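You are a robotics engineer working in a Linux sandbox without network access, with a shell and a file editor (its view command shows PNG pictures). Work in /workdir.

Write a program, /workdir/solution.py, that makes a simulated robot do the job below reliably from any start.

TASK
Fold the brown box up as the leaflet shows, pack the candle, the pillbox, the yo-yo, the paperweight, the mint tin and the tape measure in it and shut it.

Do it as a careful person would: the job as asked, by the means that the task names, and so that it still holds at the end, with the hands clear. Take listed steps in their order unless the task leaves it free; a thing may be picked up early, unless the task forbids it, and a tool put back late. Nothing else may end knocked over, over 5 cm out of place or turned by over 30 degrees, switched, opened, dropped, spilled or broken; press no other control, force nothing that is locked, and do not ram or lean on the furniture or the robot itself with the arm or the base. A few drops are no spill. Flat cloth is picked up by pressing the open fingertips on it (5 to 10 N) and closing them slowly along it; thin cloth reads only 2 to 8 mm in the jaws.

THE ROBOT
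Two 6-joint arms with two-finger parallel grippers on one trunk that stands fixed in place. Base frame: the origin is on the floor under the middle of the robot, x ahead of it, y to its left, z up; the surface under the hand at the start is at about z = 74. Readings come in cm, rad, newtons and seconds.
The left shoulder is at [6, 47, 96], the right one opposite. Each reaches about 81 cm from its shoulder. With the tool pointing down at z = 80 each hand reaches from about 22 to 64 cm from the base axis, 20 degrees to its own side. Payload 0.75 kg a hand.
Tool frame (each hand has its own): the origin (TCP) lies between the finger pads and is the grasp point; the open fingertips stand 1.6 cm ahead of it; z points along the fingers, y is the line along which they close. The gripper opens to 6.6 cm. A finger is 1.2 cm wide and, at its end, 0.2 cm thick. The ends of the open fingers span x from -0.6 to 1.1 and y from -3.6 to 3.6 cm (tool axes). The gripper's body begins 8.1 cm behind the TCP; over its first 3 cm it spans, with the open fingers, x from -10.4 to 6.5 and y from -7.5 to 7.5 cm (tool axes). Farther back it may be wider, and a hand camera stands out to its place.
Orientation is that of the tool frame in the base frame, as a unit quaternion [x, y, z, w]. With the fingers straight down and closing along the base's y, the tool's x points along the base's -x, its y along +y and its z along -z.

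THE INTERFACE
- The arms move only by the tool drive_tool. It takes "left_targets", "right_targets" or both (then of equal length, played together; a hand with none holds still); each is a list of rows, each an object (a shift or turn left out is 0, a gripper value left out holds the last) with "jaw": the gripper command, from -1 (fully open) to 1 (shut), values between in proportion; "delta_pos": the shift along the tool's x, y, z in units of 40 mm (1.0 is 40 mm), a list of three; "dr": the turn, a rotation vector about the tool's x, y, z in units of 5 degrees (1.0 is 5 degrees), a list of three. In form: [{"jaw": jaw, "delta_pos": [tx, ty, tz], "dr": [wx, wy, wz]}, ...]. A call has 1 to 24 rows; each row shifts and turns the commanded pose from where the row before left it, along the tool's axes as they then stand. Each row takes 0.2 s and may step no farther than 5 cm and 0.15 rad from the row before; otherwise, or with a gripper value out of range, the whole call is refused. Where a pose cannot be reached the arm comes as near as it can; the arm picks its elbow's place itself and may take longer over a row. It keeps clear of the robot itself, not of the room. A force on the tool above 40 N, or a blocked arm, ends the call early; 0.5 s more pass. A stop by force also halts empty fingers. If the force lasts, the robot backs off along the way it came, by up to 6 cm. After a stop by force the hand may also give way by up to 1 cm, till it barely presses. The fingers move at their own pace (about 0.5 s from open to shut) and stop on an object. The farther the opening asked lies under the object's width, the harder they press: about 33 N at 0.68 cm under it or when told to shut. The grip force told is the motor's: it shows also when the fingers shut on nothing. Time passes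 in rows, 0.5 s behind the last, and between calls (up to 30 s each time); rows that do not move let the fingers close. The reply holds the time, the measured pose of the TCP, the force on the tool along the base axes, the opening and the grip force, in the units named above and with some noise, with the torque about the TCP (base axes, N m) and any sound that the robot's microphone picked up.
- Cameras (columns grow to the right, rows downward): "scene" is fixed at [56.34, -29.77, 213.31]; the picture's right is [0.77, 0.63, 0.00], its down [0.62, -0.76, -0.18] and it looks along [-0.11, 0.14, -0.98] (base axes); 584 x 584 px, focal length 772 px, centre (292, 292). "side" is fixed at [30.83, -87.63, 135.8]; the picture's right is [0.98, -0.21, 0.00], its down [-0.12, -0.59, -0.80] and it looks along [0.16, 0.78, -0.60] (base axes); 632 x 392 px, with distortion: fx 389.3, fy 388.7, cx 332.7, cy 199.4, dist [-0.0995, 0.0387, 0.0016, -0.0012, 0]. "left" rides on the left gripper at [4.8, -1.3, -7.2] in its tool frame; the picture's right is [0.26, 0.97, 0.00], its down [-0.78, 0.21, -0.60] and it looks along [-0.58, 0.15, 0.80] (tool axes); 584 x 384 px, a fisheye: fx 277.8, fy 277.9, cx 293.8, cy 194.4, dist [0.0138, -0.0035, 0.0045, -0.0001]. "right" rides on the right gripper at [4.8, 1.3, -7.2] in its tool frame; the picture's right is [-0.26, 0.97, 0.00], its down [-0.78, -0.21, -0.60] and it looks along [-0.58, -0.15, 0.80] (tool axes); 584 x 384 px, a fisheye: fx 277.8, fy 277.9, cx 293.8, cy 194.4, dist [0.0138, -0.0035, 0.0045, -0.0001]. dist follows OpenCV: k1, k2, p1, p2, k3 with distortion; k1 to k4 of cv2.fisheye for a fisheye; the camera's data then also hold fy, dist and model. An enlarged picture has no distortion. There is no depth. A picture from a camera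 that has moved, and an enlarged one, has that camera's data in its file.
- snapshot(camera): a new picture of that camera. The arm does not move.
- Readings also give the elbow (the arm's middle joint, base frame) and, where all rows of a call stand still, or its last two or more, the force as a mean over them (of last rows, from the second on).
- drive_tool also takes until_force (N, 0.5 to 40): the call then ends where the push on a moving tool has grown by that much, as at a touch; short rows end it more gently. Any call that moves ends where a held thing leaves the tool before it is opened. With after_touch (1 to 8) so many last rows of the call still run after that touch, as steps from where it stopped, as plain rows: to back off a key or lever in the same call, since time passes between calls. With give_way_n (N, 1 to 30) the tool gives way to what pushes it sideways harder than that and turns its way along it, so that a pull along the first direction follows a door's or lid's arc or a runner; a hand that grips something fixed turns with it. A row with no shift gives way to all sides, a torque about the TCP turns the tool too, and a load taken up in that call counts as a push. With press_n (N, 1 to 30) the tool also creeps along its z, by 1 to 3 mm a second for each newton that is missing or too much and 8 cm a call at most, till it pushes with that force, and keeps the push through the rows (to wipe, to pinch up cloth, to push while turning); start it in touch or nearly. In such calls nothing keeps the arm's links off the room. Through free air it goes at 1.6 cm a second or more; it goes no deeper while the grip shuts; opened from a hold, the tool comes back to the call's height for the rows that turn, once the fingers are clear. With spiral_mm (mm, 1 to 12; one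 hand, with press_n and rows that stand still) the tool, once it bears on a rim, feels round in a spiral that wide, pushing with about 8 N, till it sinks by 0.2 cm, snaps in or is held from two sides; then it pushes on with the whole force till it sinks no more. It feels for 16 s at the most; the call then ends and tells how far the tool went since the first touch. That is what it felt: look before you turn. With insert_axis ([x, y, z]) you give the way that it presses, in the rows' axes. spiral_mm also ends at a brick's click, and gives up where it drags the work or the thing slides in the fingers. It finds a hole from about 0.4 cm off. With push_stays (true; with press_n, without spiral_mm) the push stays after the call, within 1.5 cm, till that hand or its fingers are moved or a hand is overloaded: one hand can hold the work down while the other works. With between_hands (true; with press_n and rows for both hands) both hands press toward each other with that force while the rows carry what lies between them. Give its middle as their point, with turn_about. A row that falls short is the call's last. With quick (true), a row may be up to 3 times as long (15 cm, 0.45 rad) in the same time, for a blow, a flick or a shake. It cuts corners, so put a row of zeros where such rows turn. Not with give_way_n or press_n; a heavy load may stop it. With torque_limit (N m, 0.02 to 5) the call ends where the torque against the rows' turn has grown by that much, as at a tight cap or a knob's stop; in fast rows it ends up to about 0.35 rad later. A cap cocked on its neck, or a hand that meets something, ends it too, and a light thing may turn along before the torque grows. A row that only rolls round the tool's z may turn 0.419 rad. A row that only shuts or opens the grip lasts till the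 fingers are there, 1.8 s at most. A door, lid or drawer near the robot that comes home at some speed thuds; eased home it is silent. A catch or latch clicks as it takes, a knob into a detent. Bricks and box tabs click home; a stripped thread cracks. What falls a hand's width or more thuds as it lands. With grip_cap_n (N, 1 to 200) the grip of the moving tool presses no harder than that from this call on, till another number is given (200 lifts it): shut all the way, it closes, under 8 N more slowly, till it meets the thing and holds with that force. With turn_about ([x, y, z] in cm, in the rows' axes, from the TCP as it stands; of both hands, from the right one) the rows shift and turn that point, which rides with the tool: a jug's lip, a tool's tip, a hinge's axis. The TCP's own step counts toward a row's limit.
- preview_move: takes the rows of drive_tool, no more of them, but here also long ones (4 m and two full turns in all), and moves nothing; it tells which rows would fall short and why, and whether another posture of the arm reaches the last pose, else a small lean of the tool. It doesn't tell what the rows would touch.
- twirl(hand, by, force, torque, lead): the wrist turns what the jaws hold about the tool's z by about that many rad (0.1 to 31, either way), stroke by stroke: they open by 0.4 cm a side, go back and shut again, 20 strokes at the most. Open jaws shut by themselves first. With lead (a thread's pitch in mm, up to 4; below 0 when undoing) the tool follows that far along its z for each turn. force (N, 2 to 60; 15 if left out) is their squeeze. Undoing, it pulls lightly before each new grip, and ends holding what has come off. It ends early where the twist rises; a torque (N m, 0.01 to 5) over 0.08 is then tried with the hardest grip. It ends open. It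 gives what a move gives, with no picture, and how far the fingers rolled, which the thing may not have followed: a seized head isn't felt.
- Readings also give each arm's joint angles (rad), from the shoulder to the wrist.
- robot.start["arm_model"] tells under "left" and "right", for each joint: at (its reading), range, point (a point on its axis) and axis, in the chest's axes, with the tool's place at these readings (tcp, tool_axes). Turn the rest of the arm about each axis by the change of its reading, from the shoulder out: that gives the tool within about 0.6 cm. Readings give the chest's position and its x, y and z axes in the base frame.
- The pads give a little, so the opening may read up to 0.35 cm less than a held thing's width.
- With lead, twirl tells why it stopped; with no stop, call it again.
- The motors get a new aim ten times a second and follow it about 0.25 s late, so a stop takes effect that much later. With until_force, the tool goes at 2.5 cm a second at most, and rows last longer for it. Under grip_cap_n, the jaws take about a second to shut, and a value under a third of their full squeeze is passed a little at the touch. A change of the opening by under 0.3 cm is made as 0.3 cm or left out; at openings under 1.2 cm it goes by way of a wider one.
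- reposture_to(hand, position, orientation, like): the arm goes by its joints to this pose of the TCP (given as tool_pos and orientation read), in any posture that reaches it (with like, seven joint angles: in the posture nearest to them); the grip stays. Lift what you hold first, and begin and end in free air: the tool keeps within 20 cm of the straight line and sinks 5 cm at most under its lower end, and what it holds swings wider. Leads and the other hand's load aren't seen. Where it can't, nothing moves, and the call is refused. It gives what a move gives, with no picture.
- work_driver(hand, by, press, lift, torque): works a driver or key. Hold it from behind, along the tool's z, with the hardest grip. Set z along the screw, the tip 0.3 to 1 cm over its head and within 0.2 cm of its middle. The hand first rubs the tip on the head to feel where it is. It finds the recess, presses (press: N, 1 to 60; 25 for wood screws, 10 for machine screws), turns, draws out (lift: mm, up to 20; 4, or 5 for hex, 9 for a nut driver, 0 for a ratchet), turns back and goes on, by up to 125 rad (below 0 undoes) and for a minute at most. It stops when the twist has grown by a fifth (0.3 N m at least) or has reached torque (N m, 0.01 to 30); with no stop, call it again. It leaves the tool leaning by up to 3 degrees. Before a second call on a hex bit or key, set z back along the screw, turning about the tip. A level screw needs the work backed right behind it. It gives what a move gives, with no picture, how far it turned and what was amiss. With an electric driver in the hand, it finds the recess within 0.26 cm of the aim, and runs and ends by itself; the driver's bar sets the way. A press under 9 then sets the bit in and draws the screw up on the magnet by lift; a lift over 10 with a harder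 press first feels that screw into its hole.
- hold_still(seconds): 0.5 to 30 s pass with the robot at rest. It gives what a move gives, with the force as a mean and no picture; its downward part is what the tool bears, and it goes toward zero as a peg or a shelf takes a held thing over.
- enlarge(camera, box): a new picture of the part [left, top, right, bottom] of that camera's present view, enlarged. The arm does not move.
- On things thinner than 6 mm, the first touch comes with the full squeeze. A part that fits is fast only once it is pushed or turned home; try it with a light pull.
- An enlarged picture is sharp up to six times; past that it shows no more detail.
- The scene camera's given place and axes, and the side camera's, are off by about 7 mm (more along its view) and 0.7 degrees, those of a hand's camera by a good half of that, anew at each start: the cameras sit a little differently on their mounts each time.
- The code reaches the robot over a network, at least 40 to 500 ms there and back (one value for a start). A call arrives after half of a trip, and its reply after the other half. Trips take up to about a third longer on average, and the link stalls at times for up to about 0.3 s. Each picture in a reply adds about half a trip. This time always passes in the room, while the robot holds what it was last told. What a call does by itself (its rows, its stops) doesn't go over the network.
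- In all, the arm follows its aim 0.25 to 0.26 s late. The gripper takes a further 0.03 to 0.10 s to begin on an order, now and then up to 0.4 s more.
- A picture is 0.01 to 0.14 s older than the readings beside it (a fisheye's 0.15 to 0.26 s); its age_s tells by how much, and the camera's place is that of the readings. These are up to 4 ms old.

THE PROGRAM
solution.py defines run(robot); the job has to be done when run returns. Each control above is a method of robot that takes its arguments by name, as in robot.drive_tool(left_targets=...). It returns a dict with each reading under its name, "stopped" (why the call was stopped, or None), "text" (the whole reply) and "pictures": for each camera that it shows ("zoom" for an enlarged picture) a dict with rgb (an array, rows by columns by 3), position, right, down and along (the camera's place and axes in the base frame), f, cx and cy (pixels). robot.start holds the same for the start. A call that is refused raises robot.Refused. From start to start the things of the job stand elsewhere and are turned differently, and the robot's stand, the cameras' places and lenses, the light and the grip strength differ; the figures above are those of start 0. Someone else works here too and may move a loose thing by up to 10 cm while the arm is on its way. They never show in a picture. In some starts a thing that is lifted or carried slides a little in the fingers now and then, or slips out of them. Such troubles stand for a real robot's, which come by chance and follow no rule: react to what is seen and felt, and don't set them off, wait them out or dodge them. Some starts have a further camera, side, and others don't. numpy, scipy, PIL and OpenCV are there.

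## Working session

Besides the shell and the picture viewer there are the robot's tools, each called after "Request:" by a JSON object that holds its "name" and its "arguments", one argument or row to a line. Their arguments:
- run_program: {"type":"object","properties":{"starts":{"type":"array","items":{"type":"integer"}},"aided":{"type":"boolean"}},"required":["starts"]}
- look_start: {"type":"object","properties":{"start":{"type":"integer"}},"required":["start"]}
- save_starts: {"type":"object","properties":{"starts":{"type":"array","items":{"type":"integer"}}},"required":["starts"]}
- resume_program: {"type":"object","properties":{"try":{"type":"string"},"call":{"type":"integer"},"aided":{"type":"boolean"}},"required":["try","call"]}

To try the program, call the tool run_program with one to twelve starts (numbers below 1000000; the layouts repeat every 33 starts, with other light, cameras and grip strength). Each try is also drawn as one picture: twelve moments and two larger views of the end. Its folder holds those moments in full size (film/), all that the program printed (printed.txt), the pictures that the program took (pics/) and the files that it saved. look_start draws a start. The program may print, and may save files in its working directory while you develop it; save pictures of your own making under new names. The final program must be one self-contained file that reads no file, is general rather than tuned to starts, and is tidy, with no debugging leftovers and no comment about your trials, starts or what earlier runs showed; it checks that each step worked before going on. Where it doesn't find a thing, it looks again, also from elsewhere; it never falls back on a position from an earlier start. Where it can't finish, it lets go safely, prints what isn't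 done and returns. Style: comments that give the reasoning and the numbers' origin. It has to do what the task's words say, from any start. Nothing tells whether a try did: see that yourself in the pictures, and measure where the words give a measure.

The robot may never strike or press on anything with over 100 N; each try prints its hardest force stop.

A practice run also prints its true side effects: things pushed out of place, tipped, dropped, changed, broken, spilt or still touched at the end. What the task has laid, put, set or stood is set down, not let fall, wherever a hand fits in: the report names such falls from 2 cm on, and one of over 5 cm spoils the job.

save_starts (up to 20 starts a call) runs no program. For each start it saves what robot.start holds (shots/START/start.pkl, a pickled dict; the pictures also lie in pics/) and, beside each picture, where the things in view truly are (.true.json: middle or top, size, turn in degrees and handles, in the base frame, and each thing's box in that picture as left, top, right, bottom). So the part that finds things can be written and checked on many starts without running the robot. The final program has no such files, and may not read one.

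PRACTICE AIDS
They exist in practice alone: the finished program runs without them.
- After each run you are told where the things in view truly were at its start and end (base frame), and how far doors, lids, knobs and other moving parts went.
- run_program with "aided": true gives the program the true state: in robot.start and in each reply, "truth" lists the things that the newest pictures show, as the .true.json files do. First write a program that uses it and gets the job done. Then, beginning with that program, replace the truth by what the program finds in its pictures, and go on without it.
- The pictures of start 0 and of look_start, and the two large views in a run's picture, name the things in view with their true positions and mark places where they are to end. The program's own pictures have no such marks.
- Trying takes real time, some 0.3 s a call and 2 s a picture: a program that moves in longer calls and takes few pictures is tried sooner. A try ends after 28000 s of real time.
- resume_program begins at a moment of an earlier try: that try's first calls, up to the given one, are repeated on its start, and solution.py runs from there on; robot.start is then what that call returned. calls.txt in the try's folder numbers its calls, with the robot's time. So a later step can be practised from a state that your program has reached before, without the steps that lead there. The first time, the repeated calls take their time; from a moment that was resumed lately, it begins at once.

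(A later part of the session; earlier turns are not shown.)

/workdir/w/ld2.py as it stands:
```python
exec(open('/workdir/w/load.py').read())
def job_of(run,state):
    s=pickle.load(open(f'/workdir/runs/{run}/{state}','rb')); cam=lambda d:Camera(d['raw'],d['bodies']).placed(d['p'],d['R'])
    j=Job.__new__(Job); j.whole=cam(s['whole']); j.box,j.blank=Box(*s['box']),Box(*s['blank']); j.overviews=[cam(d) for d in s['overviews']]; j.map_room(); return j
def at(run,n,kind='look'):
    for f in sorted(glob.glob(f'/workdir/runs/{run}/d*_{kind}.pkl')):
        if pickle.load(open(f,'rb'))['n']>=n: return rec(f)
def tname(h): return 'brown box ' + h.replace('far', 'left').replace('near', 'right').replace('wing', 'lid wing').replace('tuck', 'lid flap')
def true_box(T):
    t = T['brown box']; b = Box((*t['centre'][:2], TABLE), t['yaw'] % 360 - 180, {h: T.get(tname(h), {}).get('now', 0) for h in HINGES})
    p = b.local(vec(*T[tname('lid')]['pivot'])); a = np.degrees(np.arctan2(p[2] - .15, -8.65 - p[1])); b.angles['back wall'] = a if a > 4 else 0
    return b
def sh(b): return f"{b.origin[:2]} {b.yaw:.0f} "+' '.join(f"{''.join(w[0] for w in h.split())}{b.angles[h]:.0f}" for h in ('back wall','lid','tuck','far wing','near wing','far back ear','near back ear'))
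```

```bash
cd /workdir; cat w/t30.py; grep -h -A2 "STEP.*rolling" runs/090_*/out.txt runs/088_*/out.txt | grep -v "^--" | cut -c1-60 | tr '\n' '|' | sed 's/STEP [0-9]* rolling the inner wall into its slots//g' | cut -c1-1500; head -c 1500 runs/090_start24/out.txt | head -20
```

```text
exec(open("/workdir/w/ld2.py").read())
def show(items,W=500):
    top,bot=[],[]
    for run,n in items:
        j=job_of(run,os.path.basename(sorted(glob.glob(f'/workdir/runs/{run}/state_*.pkl'))[0])); d=at(run,n); c,s=d['c'],d['s']; c.room=s.room=j.room
        top.append(cv2.resize(draw(c,d['b']),(W,W))); s=fit_edges(s,d['b'],(6,4,3),camera_play=(.25,.5)).camera; bot.append(cv2.resize(draw(s,d['b']),(W,W*384//584)))
    cv2.imwrite('/workdir/w/m.png',np.vstack([np.hstack(top),np.hstack(bot)]))
if __name__=='__main__': show([('087_start'+k.split(':')[0] if '_' not in k else k.split(':')[0],int(k.split(':')[1])) for k in sys.argv[1:]])
|  carry to [ 39. -12.] 4.0|  look 460 t767 [ 39.  -12.1] 4 fs80 ffe74 fbe66 nfe67 nbe70||  carry to [ 40. -11.] 0.0|  look 606 t972 [ 39.8 -11. ] 1 T30 fs81 ffe71||  carry to [ 39. -12.] 4.0|  look 380 t617 [ 38.9 -12. ] 4 T26 fs81 ffe74 fbe66||  carry to [ 39. -12.] 4.0|  look 553 t948 [ 39.2 -11.9] 4 F36 fs80 ffe72 nbe52||   way l -12 2.0|   STOP 526 row 4 (left hand): the held thing left the tool;||   way l -12 1.7|   way l (10, -1) -1.0||  carry to [ 41. -11.] 4.0|  look 457 t784 [ 41.1 -11.2] 4 fs84 ffe79||  carry to [38. -9.] 8.0|  look 422 t769 [37.8 -8.9] 8 T30 fs78 ffe70||  carry to [ 39. -12.] 4.0|  look 633 t1288 [ 39.1 -11.7] 4 F32 fs81 ffe75||  carry to [ 39. -12.] 4.0|  look 432 t860 [ 39.  -11.9] 4 T26 fs82 ffe79||  carry to [ 39. -12.] 4.0|  look 509 t799 [ 39.1 -12. ] 4 F30 fs78 ffe72 fbe66 nfe64||  carry to [ 41. -11.] 0.0|  look 453 t733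 [ 40.9 -11.2] 0 F26 fs81 ffe80 ns74 nfe64 nb||  carry to [ 39. -12.] 4.0|  look 410 t722 [ 39. -12.] 4 err [ 0.3 -1.1 -1.5] F34 T16 f||  carry to [ 38. -12.] 8.0|  look 476 t707 [ 38.  -12.5] 8 err [0.4 0.2 0.8] F30 T44 fs||  carry to [ 39. -12.] 4.0|  look 471 t745 [ 39.1 -12.7] 5 err [0.8 0.4 0.5] F40 fs77 f||  carry to [ 39. -12.] 4.0|  look 417 t647 [ 38.9 -11.9] 4 err [ 1.  -0.2  0.3] T26/14 ||  carry to [ 39. -12.] 4.0|  look 507 t886 [ 39.  -12.1] 4 err [0.3 0.5 1.4] T26/14 fs8||   way l -12 0.0|   way l (10, -1) -0.4||  carry to [ 43. -10.] -8.0|  look 476 t793 [ 43.1 -10. ] -9 err [ 0.1 -0.1 -0.5] F26 ns||  carry 
cal right 8 [ 0.   -0.19  0.14  2.67  1.69  1.78] [-0.16 -0.03  0.52] t 45.9
  look 41 t53 [42.8 -6.5] 10 
cal left 15 [-0.64 -0.75  0.56  2.8  -0.52 -2.2 ] [-0.08  0.36 -0.6 ] t 84.7
  look 75 t90 [43.8 -7.5] 9 
STEP 75 folding the near side
  carry to [ 44. -14.] 9.12391994239755
  look 91 t116 [ 44.2 -13.3] 10 
 H5.83
5.8/22
5.7/24
5.0/23
1.4/4
  look 114 t154 [ 43.2 -13.6] 11 ns12
   way r (1, -18) 1.5
   STOP 127 row 3 (right hand): the force on the tool passed its limit 
Stopped (the force on the tool passed its limit at 40 N); looking again.
  look 135 t186 [ 45.1 -13.4] 12 ns42
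  carry to [ 44. -14.] 11.523195969701195
  look 150 t213 [ 44.2 -14.1] 12 
   way r (1, -18) 0.6
```

```bash
cd /workdir; ls; wc -l s/*.py; cat w/build.sh
```

```text
pics
runs
s
shots
solution.py
start0
trace.txt
w
   226 s/a_geo.py
   261 s/b_arms.py
   190 s/c_box.py
   123 s/d_cam.py
   229 s/e_fit.py
   181 s/f_room.py
   748 s/g_steps.py
   455 s/h_pack.py
   287 s/i_job.py
  2700 total
#!/bin/bash
# build.sh [TRUST] [RESUME] [UNTIL]
cd /workdir; cat s/*.py w/dev.py > solution.py
printf 'VERBOSE=%s\nRESUME="%s"\nUNTIL="%s"\nFROM="%s"\n' "${1:-1}" "$2" "$3" "$4" >> solution.py
python3 -c "exec(open('/workdir/solution.py').read())"; rm -f out.txt
```

```bash
cd /workdir; cat s/g_steps.py
```

```text
# ------------------------------------------------------------------------------------------- folding steps
# All poses here are in the box frame. A step tells what room it needs, works, and is judged by the next look.

class Step:
    name = ""
    hinges = ()     # creases that the step may change a lot, in the order in which to look for them
    tries = 4

    def done(self, job):
        raise NotImplementedError

    def will_do(self, job):
        """Whether the job can go on although the tries are used up."""
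        return False

    def needs(self, box):
        raise NotImplementedError

    def run(self, job):
        raise NotImplementedError


def blend(keys, count):
    """`count` + 1 rows spread evenly through a table of key rows."""
    places = np.linspace(0, len(keys) - 1, count + 1)
    return np.array([np.interp(places, range(len(keys)), column) for column in np.transpose(keys)]).T


def tipped(degrees):
    """Fingers pointing down and by this much toward the box's front."""
    return vec(0, sin(degrees), -cos(degrees))


class Pin:
    """A hand that holds the box down by pressing on a spot of it."""

    def __init__(self, hand, spot, pitches, opening):
        # The fingers close across the box, which turns the hand's bulky side away from the other hand.
        self.need = Need(hand, {k: [hand_at(spot, tipped(k), SIDE[hand] * X, opening)] for k in pitches})

    def press(self, job, glance=False):
        arm, pose = job.arms[self.need.hand], self.need.ways[job.way(self.need)][0]
        job.hover(arm, pose, glance=glance)
        arm.line(job.world(pose), step=1.5)
        arm.bear(23)


class Flap(NamedTuple):
    hinge: np.ndarray
    out: np.ndarray
    length: float
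    sign: int


FLAPS = {"far side": Flap(PANELS["far side"].hinge, X, 4.55, -1),
         "near side": Flap(PANELS["near side"].hinge, -X, 4.55, 1),
         "far wing": Flap(PANELS["far wing"].hinge, X, 3.79, -1),
         "near wing": Flap(PANELS["near wing"].hinge, -X, 3.79, 1),
         "tuck": Flap(PANELS["tuck"].hinge, -Y, 3.74, -1),
         "wall top": Flap(vec(0, 13.5, CARD / 2), Y, 4.62, 1)}      # its two creases act as one


def bend_of(box):
    return box.angles["wall top"] + box.angles["inner wall"]


def resting(bent):
    """The angle to which a crease springs back after it was bent so far."""
    return max(0.55 * bent - 4.6, 0)


class Fold(Step):
    """Fold a flap with one hand: the inner fingertip holds the card down, the outer finger folds."""
    tries = 14
    ROLL = 48           # the hand rolls outward no farther, or its finger rail meets the table
    PAD_LEAN = 6        # a finger's inner face falls back from its tip by this angle

    def __init__(self, hinge, wanted, least, bend_to):
        """The flap is to rest at `wanted` degrees, for which it is bent to `bend_to`."""
        self.name, self.hinges, self.flap = f"folding the {hinge}", (hinge,), FLAPS[hinge]
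        self.wanted, self.least, self.bend_to = wanted, least, bend_to
        self.felt = 0.0         # where the flap rests, going by how far the jaws carried it
        self.deeper = 0.02      # by how much the outer fingertip is pressed in farther than the inner one
        # A firm grip keeps the edge on the outer fingertip as the crease breaks. On the front strip it would
        # drag the inner fingertip over the first of the two creases.
        self.firmly = 11 if hinge == "wall top" else 14.5
        self.just_lifted = False
        flap, signs = self.flap, (self.flap.sign, -self.flap.sign)
        self.lifting = Need("right", {
            (sign, lean, top): [self.pose(0.8, k, flap.length + 0.8, sign, lean) for k in (-6, top / 2, top)]
            for lean in (0, 10, -10) for top in (45, 40) for sign in signs})
        self.pinching = Need("right", {(sign, lean): [self.pose(*k, sign, lean) for k in (
            (1.5, 0, WIDE), (1.5, 24, 5.5), (1.5, self.ROLL, 5), (3.9, 0, WIDE), (3.9, self.ROLL, 1))]
            for sign in signs for lean in (0, 10, -10, 18, -18)})

    def angle(self, box):
        """Pictures tell small angles only to about 10 degrees; there the feel decides, unless they belie it.

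        A lift that slipped may have raised the flap all the same, so after a lift they count less that error."""
        seen = bend_of(box) if self.hinges == ("wall top",) else box.angles[self.hinges[0]]
        return seen if seen >= 30 else max(self.felt * (self.felt < 40), (seen - 9) * self.just_lifted, 0)

    def done(self, job):
        return self.angle(job.box) >= self.wanted

    def will_do(self, job):
        return self.angle(job.box) >= self.least

    def lies_flat(self, box):
        return self.angle(box) < 9      # the edge is then too low for a pad to get under it

    def needs(self, box):
        return [self.lifting, self.pinching] if self.lies_flat(box) else [self.pinching]

    def run(self, job):
        start = self.angle(job.box)
        self.just_lifted, self.felt = self.lies_flat(job.box), 0.0
        if self.just_lifted:
            self.lift(job, job.right)
        else:
            self.pinch(job, job.right, min(start, 100))

    def pose(self, inset, roll, width, sign, lean, opening=None, rise=0.0):
        """The inner fingertip stands `inset` inside the crease."""
        tip = self.flap.hinge - self.flap.out * inset + UP * CARD / 2
        # A fingertip that rolls or leans stands on its edge or corner, a little higher.
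        raised = tip + UP * (rise + 0.15 * sin(roll) + 0.6 * abs(sin(lean)))
        return straddle(raised, self.flap.out, roll, width, sign, opening).pitched(lean * sign, tip)

    def lift(self, job, arm):
        """Pinch the flat flap between its cut edge and a fingertip inside its crease, and roll it up."""
        sign, lean, top = job.way(self.lifting)
        width = min(self.flap.length + 2.1, WIDE)
        # Both tips have to bear: the inner one to hold by friction, the outer one to get all of the 3 mm edge.
        step_down = CARD - 0.03 + self.deeper
        roll = -np.degrees(step_down / width)

        def pose(roll, gap=width, opening=None, rise=0.0):
            inset = (width + gap) / 2 - self.flap.length - 0.45     # the outer tip starts 0.45 cm off the edge
            return job.world(self.pose(inset, roll, gap, sign, lean, opening, rise + max(-sin(roll) * gap - CARD, 0)))

        job.hover(arm, job.box.own(pose(roll, opening=width)))
        arm.line(pose(roll, rise=0.6))
        arm.settle()
        arm.push = -5 * UP
        arm.line(pose(roll), step=0.4)
        arm.bear(27)
        for _ in range(2):
            roll -= np.degrees(step_down / width + sign * arm.pose().R[2, 1])
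            arm.follow([pose(roll)] * 2)
        # While both tips share the push, a harder grip would drag the inner one over the card.
        held = arm.grip(0, cap=11)
        job.note(f"lift H{held}")
        if self.hinges == ("wall top",) and held < self.flap.length + 0.4:
            self.deeper -= 0.03     # the inner wall's crease must not break first; the other would then stay flat
            raise Snag("the inner fingertip slid over the crease")
        # The crease resists most just before it breaks, and more so if hurried, so the first rows are short.
        for goal, rows in ((4, 3), (14, 4), (22, 2), (30, 2), (top, 3)):
            arm.ease_off()
            arm.follow(pose(k, held) for k in np.linspace(roll, goal, rows + 1)[1:])
            roll, arm.cap = goal, self.firmly
            job.note(f"lift{arm.read('width'):.1f}/{arm.read('ft_force')[2]:.0f}")
            if arm.read("width") < min(held, self.flap.length + 0.5) - 0.5 - roll / 60:
                break
            self.felt = resting(1.3 * (roll + 3))       # the flap is a shorter lever than the pinch, and turns more
        if self.felt < 5 and self.hinges != ("wall top",):
            self.deeper, self.firmly = min(self.deeper + 0.02, 0.04), min(self.firmly + 1.5, 19)
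        arm.unload(rise=0.5)
        arm.cap = 200
        arm.follow(job.world(self.pose(0, k, gap, sign, lean, gap, 0.6))
                   for k, gap in blend([(roll, arm.read("width")), (min(roll, 10), WIDE)], 4)[1:])

    def pinch_plan(self, inset, start):
        """Rows of flap angle, hand roll and opening that keep the flap's edge on one spot of the outer pad."""
        def outer_face(angle):      # root, direction and edge, seen from the inner fingertip
            way = vec(cos(angle), sin(angle))
            root = vec(inset + way[1] * CARD / 2, -(way[0] + 1) * CARD / 2)
            return root, way, root + self.flap.length * way

        spot, roll, rows = min(outer_face(start)[2][1], 2.2), 0.0, []
        for angle in np.linspace(start, self.bend_to, int(max(self.bend_to - start, 0) / 5) + 2):
            edge = outer_face(min(angle, 125))[2]
            follows = np.arctan2(edge[1], edge[0]) - np.arcsin(min(spot / np.linalg.norm(edge), 0.99))
            roll = min(self.ROLL, max(roll, np.degrees(follows)))
            hand = np.array([(cos(roll), sin(roll)), (-sin(roll), cos(roll))])
            root, way, edge = (hand @ k for k in outer_face(angle))
            width = edge[0] - max(edge[1], 0) * np.tan(np.radians(self.PAD_LEAN))
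            if root[1] < 0 < way[1] - 1e-3:     # past upright it is the fingertip that bears on the face
                width = max(width * (edge[1] > 0), root[0] - way[0] * root[1] / way[1])
            # With the flap nearly in line with the pinch, closing would only crush it.
            if rows and (width < 0.5 or (roll == self.ROLL and angle - roll < 42 and angle < 95)):
                break
            rows.append((angle, roll, width))
        return np.array(rows)

    def pinch(self, job, arm, start):
        """Stand the inner fingertip inside the crease and close the outer finger over the raised flap."""
        sign, lean = job.way(self.pinching)
        if start >= self.wanted - 4:
            self.wanted -= 2        # a crease that comes this near may have given all it can
        inset = min(3.9, WIDE - 0.5 - self.flap.length * cos(start) - sin(start) * CARD / 2)
        plan = self.pinch_plan(inset, start)
        _, roll, width = plan[0]

        def pose(roll, width, opening, rise=0.0):
            return self.pose(inset, roll, width, sign, lean, opening, rise)

        job.hover(arm, pose(roll, WIDE, WIDE))
        arm.line(job.world(pose(roll, WIDE, WIDE, 0.5)))
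        arm.settle(0.12, 2)
        arm.push = -5 * UP
        arm.line(job.world(pose(roll, WIDE, WIDE)))
        arm.bear(22)
        arm.cap = 10
        arm.follow(job.world(pose(roll, *k)) for k in blend([(WIDE, WIDE), (width, width - 0.8)], 3)[1:])
        stalled = 0.4 + np.clip(arm.read("width") - width, 0, 0.5)      # the jaws may be off the plan from the start
        for first in range(1, len(plan), 5):
            # The jaws are asked for less than the plan so that they press; the flap holds them back by `lag`.
            part, lag = plan[first:first + 5], np.clip(arm.read("width") - arm.opening, 0, 0.8)
            asked = np.maximum(part[:, 2] - np.where(part[:, 0] < 100, 0.8, 0.3), 0)
            arm.cap = 10 if part[0, 0] < 100 else 20
            arm.ease_off()
            arm.follow(job.world(pose(roll, min(k + lag, width), k)) for (_, roll, width), k in zip(part, asked))
            angle, roll, width = part[-1]
            if arm.read("width") > width + stalled:
                break
            if arm.read("finger_force") > 3:
                self.felt = resting(angle)
        arm.unload(rise=0.4)
        arm.cap = 200
        arm.follow(job.world(pose(roll, gap, gap, 0.4))
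                   for roll, gap in blend([(roll, arm.read("width")), (15, WIDE)], 8)[1:])


class Ear(Step):
    """Turn an ear in: one fingertip stands on the floor and the other swings the ear round it.

    The outer finger leans away at first so that it pushes low; a push at the top would fold the side over."""
    # Heading of the outer finger, roll, opening, share of the lean.
    SWING = blend([(-54, 6, 6.6, 1), (-38, 6, 6.6, 1), (-20, 5, 6.3, 1), (0, 4, 5.3, 0.75), (18, 4, 3.9, 0.33),
                   (33, 4, 2.5, 0), (40, 4, 1.0, 0)], 24)

    def __init__(self, end, place):
        self.name, self.hinges = f"turning the {end} {place} ear in", (f"{end} side", f"{end} {place} ear")
        self.along, self.inward = (Y if place == "front" else -Y), -ENDS[end] * X
        self.tip = self.along * 5.8 - self.inward * (HALF_WIDTH - 2.2) + UP * CARD
        self.ways = {(first, lean, sign): [self.pose(row, lean, sign) for row in self.SWING[first::4]]
                     for lean in (24, 20) for first in (0, 4) for sign in (1, -1)}

    def pose(self, row, lean, sign, width=None):
        heading, roll, planned, share = row
        tip, width = self.tip + UP * 0.5 * sin(lean * share), width or planned
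        pose = straddle(tip, self.along * cos(heading) + self.inward * sin(heading), roll, width, sign, width)
        return pose.pitched(-lean * share * sign * self.inward[0] * self.along[1], tip)

    def done(self, job):
        return job.box.angles[self.hinges[1]] >= 55

    def will_do(self, job):
        return job.box.angles[self.hinges[1]] >= 42

    def needs(self, box):
        """Where room is short the first rows are left out, unless the ear is seen to stand outward."""
        outward = box.angles[self.hinges[1]] < -12
        return [Need("right", {way: poses for way, poses in self.ways.items() if not (outward and way[0])})]

    def run(self, job):
        arm, (first, *way) = job.right, job.way(*self.needs(job.box))
        start, aside = self.pose(self.SWING[first], *way), 0.3 * self.along - 1.1 * self.inward
        job.hover(arm, start.shifted(aside))
        arm.line(job.world(start.shifted(aside + 0.6 * UP)))
        arm.line(job.world(start.shifted(0.5 * UP)), step=0.6)
        arm.settle(0.15, 2)
        arm.push = -5 * UP
        arm.line(job.world(start))
        arm.bear(21)
        arm.cap = 8
        for last in range(first + 4, len(self.SWING), 4):
            arm.ease_off()
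            arm.follow(job.world(self.pose(row, *way)) for row in self.SWING[last - 3:last + 1])
            if arm.read("width") > self.SWING[last, 2] + 0.5:
                break
        arm.follow(job.world(self.pose(self.SWING[last - k], *way, min(WIDE, self.SWING[last, 2] + k)))
                   for k in range(1, 5))
        arm.cap = 200


FRONT_HINGE = PANELS["front wall"].hinge


class RaiseFront(Step):
    """The left finger gets under the bent-up inner wall and swings the whole strip up; the right pins the floor.

    It pushes 7.8 cm from the hinge, since a shorter lever bends the wall's top crease instead."""
    name, hinges = "raising the front wall", ("front wall",)

    def __init__(self):
        self.pin = Pin("right", vec(4, -2, CARD), (20,), 4)
        self.need = Need("left", {(roll, pitch): [self.pose(*k, pitch) for k in [(11.4, 2.5, -40), (10, 0.5, -40)]
                                                  + self.stroke(roll)[4::2] + self.retreat(roll)]
< truncated lines 303-447 >
...n closed

    def leave(self, job, pitch, x=-2.0):
        """Open wide enough for the whole strip, which would wedge between the pads if it sprang back."""
        if not job.right.is_up():       # the holding hand goes first; the opened hands would meet
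            job.right.unload()
            job.right.grip(4)
            job.right.line(*(job.right.goal.shifted(job.box.R @ k) for k in (vec(0, 0, 5), vec(0, -7, 9))))
        height = max(job.box.local(job.left.pose().tips)[2], 1.0)
        job.left.push = np.zeros(3)
        job.left.line(*(eased(job.left.hand, job.world(self.pose(y, z, opening, pitch, x)), spare=-0.25)
                        for y, z, opening in ((-2.6, height, 4), (-5, height + 0.5, WIDE), (-4, 9, WIDE))), step=1.2)

    def seat(self, job, x):
        """Press on the roll with the fingertips' broad side across it."""
        arm, on_top = job.left, self.pressing.ways[job.way(self.pressing)][0].shifted(x * X)
        on_top = on_top.shifted(-0.28 * on_top.R[:, 0])     # the middle of a fingertip lies off the tool's axis
        job.hover(arm, on_top, rise=3, glance=False)
        arm.line(job.world(on_top.shifted(1.2 * UP)))
        arm.settle(0.12, 2)
        arm.line(job.world(on_top), step=0.5)
        for force in (18, 24, 30):
            arm.bear(force)
            if job.rig.clicks >= 2:
                break


class BackEars(Step):
    """Squeeze the back ears flat against the sides so that they rest square; half-way in they jam the back wall."""
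    name, hinges = "squaring the back ears", ("far back ear", "near back ear")

    def __init__(self):
        self.pin = Pin("left", vec(0, 3, CARD), (-15, -22, -5), 3)
        self.need = Need("right", {0: [self.pose(end, 2.6, y, 4.5) for end in ENDS for y in (-12, -6.4)]})

    @staticmethod
    def pose(end, inside, y, width):
        """The inner fingertip stands `inside` the side wall's crease."""
        return hand_at(vec(ENDS[end] * (HALF_WIDTH - inside + width / 2), y, 1.8), tipped(20), X, width)

    @staticmethod
    def open_ends(box, wanted):
        return [end for end in ENDS if box.angles[f"{end} back ear"] < wanted]

    def done(self, job):
        return not self.open_ends(job.box, 82)

    def will_do(self, job):
        return not self.open_ends(job.box, 72)

    def needs(self, box):
        return [self.pin.need, self.need]

    def run(self, job):
        arm, squeeze = job.right, blend([(2.6, -7, 4.5), (0.2, -6.4, 0.4)], 6)
        self.pin.press(job, glance=True)
        for end in self.open_ends(job.box, 82):
            job.hover(arm, self.pose(end, 2.6, -12, 4.5), glance=False)
            arm.line(job.world(self.pose(end, 2.6, -12, 4.5)))
            arm.settle(0.15, 2)
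            arm.line(job.world(self.pose(end, *squeeze[0])), step=1)
            arm.cap = 15
            arm.follow(job.world(self.pose(end, *row)) for row in squeeze[1:])
            arm.grip(0, cap=15)
            arm.follow([job.world(self.pose(end, *row)) for row in squeeze[::-1]]
                       + arm.straight(job.world(self.pose(end, 2.6, -10.5, 4.5)), step=0.6,
                                      start=job.world(self.pose(end, *squeeze[0]))))
            arm.cap = 200


BACK_HINGE = PANELS["back wall"].hinge


def on_lid(back, lid, along, out=0.0):
    """The point `along` from the lid's hinge and `out` from its outer face, at these angles of back wall and lid."""
    way, outward = vec(0, -cos(back + lid), sin(back + lid)), vec(0, -sin(back + lid), -cos(back + lid))
    return BACK_HINGE + BACK_WALL * vec(0, -cos(back), sin(back)) + along * way + (out + CARD / 2) * outward


def on_wing(end, back, lid=0.0, bent=0.0):
    """The hand on a lid wing that is `bent` inward. It pitches less than the lid; the wing slides between the pads."""
    root, grip, ahead = (on_lid(back, lid, along, out) + PANELS[f"{end} wing"].hinge * X
                         for along, out in ((9, -CARD / 2), (9, -1.7), (10, -CARD / 2)))
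    return hand_at(grip, tipped(25 - 0.65 * (back + lid)), X).turned(turn(ahead - root, ENDS[end] * bent), root)


def take_wing(job, grip, cap):
    arm, before = job.right, grip.shifted(-4 * grip.R[:, 2]).opened(3)
    job.hover(arm, before, rise=3, glance=False)
    arm.line(job.world(before), job.world(grip))
    arm.settle(0.15, 2)
    arm.grip(0, cap)


def leave_wing(arm):
    arm.grip(3)
    arm.line(arm.goal.shifted(-7 * arm.goal.R[:, 2]))


class RaiseBack(Step):
    """Swing back wall and lid upright by a wing, while the left hand pins the floor; they rest at about 30 degrees."""
    name, hinges = "raising the back wall", ("back wall",)

    def __init__(self):
        self.pin = Pin("left", vec(0, 3, CARD), (-15, -22, -5), 3)
        self.need = Need("right", {end: [on_wing(end, k) for k in (0, 45, 93)] + [on_wing(end, 42, bent=15)]
                                   for end in ENDS})

    def done(self, job):
        return job.box.angles["back wall"] >= 22

    def needs(self, box):
        return [self.pin.need, self.need]

    def run(self, job):
        end, start = job.way(self.need), job.box.angles["back wall"]
        self.pin.press(job, glance=True)
        take_wing(job, on_wing(end, start), 10)
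        # The pads have set the wing square; bent inward before it is let go, it rests as far in as before.
        job.right.follow([job.world(on_wing(end, k)) for k in np.r_[np.linspace(start, 93, 22), np.linspace(93, 42, 12)]]
                         + [job.world(on_wing(end, 42, bent=k)) for k in (5, 10, 15)])
        leave_wing(job.right)
        job.box = job.box.folded({"back wall": 29})


class Shut(Step):
    """The right hand pushes the lid over while the left pins the box. Then the right backs the box, and the left
    takes the lid's front corner between its fingertips and steers the tuck in.

    The tuck has to be steered because it is left sprung: its push on the front wall is all that holds the lid."""
    name, hinges = "shutting the lid", ("back wall",)
    tries = 7
    # Back wall, lid, where the front fingertip pushes, the hand's tilt and opening. In the last row the rear
    # fingertip has come to lie against the back wall.
    SWING = np.array([(25, 0, 15, 55, 1), (60, 4, 13.5, 55, 1), (88, 10, 11, 50, 2), (89, 35, 7, 45, 4.5),
                      (89, 55, 5, 42, 5.9), (89, 66, 5, 38.5, 5.95)])
    BACK, TUCK = 89, 110        # the tuck's edge clears the front wall by 1 cm at this angle

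    def __init__(self):
        self.pin = Pin("left", vec(0, HALF_DEPTH - 0.3, RIM + 0.3), (-45,), 3)
        self.pushing = Need("right", {sign: [self.behind(self.SWING[0], sign)]
                                      + [self.pusher(*row, sign) for row in self.SWING[1:]] for sign in (1, -1)})
        self.steering = Need("left", {way: [self.presser(66, -5, 6, way, 2), self.presser(72, -5, 6, way),
                                            self.nest(72, 45, way), self.nest(81, self.TUCK, way),
                                            self.presser(93, -12, 5, way)]
                                      for way in ((1, 0), (-1, 0), (1, -4), (-1, -4))})
        self.jammed = False

    @staticmethod
    def pusher(back, lid, along, tilt, opening, sign, off=0.0):
        return straddle(on_lid(back, lid, along, off), -Y, -tilt, opening, sign, opening)

    def behind(self, row, sign):
        return self.pusher(*row, sign, 1.5).shifted(-6 * Y)

    def presser(self, lid, roll, opening, way, off=0.0):
        """A way is the hand's sign and its place along the lid's front edge."""
        return straddle(on_lid(self.BACK, lid, LID - 2, off) + way[1] * X, Y, roll, opening, way[0], opening)

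    def nest(self, lid, tuck, way):
        """One fingertip on the lid and the other on the tuck, 2.3 cm from its crease."""
        u, n = 2.3 * vec(cos(tuck), -sin(tuck)) + CARD / 2 * vec(sin(tuck), cos(tuck) - 1)
        _, y, z = on_lid(self.BACK, lid, LID + u, n) - on_lid(self.BACK, lid, LID - 2)
        return self.presser(lid, np.degrees(np.arctan2(z, y)), np.hypot(y, z), way)

    @staticmethod
    def slope(box):
        return box.angles["back wall"] + box.angles["lid"]

    def done(self, job):
        return self.slope(job.box) >= 175

    def will_do(self, job):
        return self.slope(job.box) >= 171

    def wing_bend(self, box):
        """Poses that bend a wing in again if a jam has pushed it out."""
        end = min(ENDS, key=lambda end: box.angles[f"{end} wing"])
        pushed_out = self.jammed and box.angles[f"{end} wing"] < 86
        return [on_wing(end, box.angles["back wall"], box.angles["lid"], k) for k in (0, 6, 12, 18)] * pushed_out

    def needs(self, box):
        bend = self.wing_bend(box)
        return [self.pin.need, Need("right", {0: bend})] if bend else [self.pin.need, self.pushing, self.steering]

    def run(self, job):
        bend, self.jammed = self.wing_bend(job.box), False
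        if bend:
            self.pin.press(job, glance=True)
            take_wing(job, bend[0], 20)
            job.right.follow(map(job.world, bend))
            leave_wing(job.right)
            return
        if self.slope(job.box) > 162:       # the tuck is in, but not right down
            way = job.way(self.steering)
            job.hover(job.left, self.presser(81, -12, 5.5, way), rise=3)
            self.press_home(job, way)
        else:
            self.swing_over(job, job.right, job.way(self.pushing))
        job.box = job.box.folded(SHUT)
        job.rig.call("hold_still", seconds=20)      # a lid that is not held springs open in this time

    def swing_over(self, job, arm, sign):
        back, lid = job.box.angles["back wall"], job.box.angles["lid"]
        if lid > 15:
            # A creased lid would bend before the back wall rose and jam its wings on the ears, so the
            # fingertips push at the corner first, and then spread over back wall and lid.
            keys = [(back, lid, 0.6, 55, 1.2), (self.BACK, lid, 0.6, 55, 1.2), (self.BACK, 35, 5, 60, 6),
                    self.SWING[-1]]
        else:
            start = [np.interp(back + lid, self.SWING[:, :2].sum(1), column) for column in self.SWING.T[2:]]
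            keys = [(back, lid, *start)] + [(b, max(k, lid), *rest) for b, k, *rest in self.SWING
                                            if b + k > back + lid]
        swing = [job.world(self.pusher(*row, sign)) for a, b in zip(keys, keys[1:])
                 for row in blend([a, b], int(abs(np.subtract(b, a)) @ (0.2, 0.2, 0, 0, 1)) + 2)[1:]]
        self.pin.press(job, glance=True)
        job.hover(arm, self.behind(keys[0], sign), rise=4, glance=False)
        behind = job.world(self.behind(keys[0], sign))
        arm.line(behind, job.world(self.pusher(*keys[0], sign, 1)))
        try:
            self.jammed = True
            arm.follow(swing)
            job.note("swung")
            if (arm.goal.p - arm.pose().p) @ arm.goal.R[:, 2] > 0.8:       # friction alone leaves half of that
                raise Snag("the lid has jammed")
            arm.settle(0.1, 2)
            self.jammed = False
            self.steer(job, job.left, job.way(self.steering))
        except Snag:
            # Let go of, the lid would spring against the hand and shove the box, so it is eased open again.
            job.left.back_off()
            reached = np.argmin([np.linalg.norm(pose.p - arm.pose().p) for pose in swing])
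            arm.follow(swing[reached::-1])
            arm.line(behind)
            job.box = job.box.folded(SPRUNG)
            raise
        arm.line(arm.goal.shifted(-4 * arm.goal.R[:, 2]))

    def steer(self, job, arm, way):
        arm.unload()
        arm.line(arm.goal.shifted(job.box.R @ vec(0, 7, 5)))
        clear = self.presser(66, -5, 6, way, 2)
        arm.travel(job.world(clear.shifted(vec(0, 6, 1))), 10)
        arm.line(job.world(clear))
        arm.settle(0.15, 2)
        arm.line(job.world(self.presser(72, -5, 6, way)), step=0.6)
        job.note("taken")
        start = np.clip(job.box.angles["tuck"] - 12, 30, 70)
        arm.line(job.world(self.nest(72, start, way)), step=0.6)
        arm.follow(job.world(self.nest(72, tuck, way)) for tuck in np.linspace(start, self.TUCK, 12))
        arm.settle(0.1, 2)
        job.note("nested")
        # The outer finger comes to lie on the front wall at about 82 degrees; the lid goes on down as it lets go.
        arm.follow(job.world(self.nest(lid, self.TUCK, way)) for lid in (*range(73, 84), 83))
        job.note("in")
        arm.line(job.world(self.presser(86, -12, 3, way)), job.world(self.presser(86, -12, 5.5, way)), step=0.6)
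        self.press_home(job, way)

    def press_home(self, job, way):
        job.left.line(job.world(self.presser(93, -12, 5.5, way)), step=0.4)
        job.note("down")
        job.rig.call("hold_still", seconds=10)      # the creases settle in this time
        job.left.line(job.world(self.presser(91, -12, 5.5, way, 3)), step=0.6)
        job.note("left off")


class Carry:
    """Take the box to another place: by a side wall that stands, or by pressing on the floor and sliding it."""

    def __init__(self, room, box):
        ways = {}
        for end, s in ENDS.items():
            angle = box.angles[f"{end} side"]
            grip = PANELS[f"{end} side"].hinge + 2.5 * vec(s * cos(angle), 0, sin(angle))
            ways.update({("grip", end, k): [hand_at(grip, -UP, k * X, 3)] for k in (-1, 1) if angle > 62})
        self.turns = bool(ways)     # a pressed blank drags on the table too much for the fingertips to turn it
        spots = () if ways else (0,) if max(box.angles[f"{end} side"] for end in ENDS) > 20 else (-5, -11, 2)
        ways.update({("press", y, k): [hand_at(vec(0, y, CARD), -UP, turn(UP, k) @ Y, 2.4)]
                     for y in spots for k in (0, 90, -90)})
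        here = {way: place_of(room, box).ease("right", poses)[0] for way, poses in ways.items()}
        self.need = Need("right", {way: ways[way] for way in ways if here[way] >= min(max(here.values()), 0)})

    def run(self, job, place):
        arm, ways = job.right, self.need.ways
        both = Places(job.room, np.array([job.box.origin, place.origin]), vec(job.box.yaw, place.yaw))
        way = max(ways, key=lambda k: min(both.ease("right", ways[k]).min(), 0.5))
        pose = ways[way][0]
        job.hover(arm, pose)
        arm.line(job.world(pose), step=1.5)
        goal = place.world(pose.opened(None))
        if self.turns:
            arm.grip(0)
            # The pads set the wall's angle. It is left leaning out a little, or a lid wing could land on its rim.
            root, outward = PANELS[f"{way[1]} side"].hinge, turn(Y, 4 * ENDS[way[1]])
            goal = place.world(pose.opened(None).shifted(X * (root - pose.tips)).turned(outward, root))
        else:
            arm.bear(19)
        job.box = place
        arm.line(goal, step=1)
        arm.settle(0.2)
        arm.unload()
        arm.grip(pose.opening)
```

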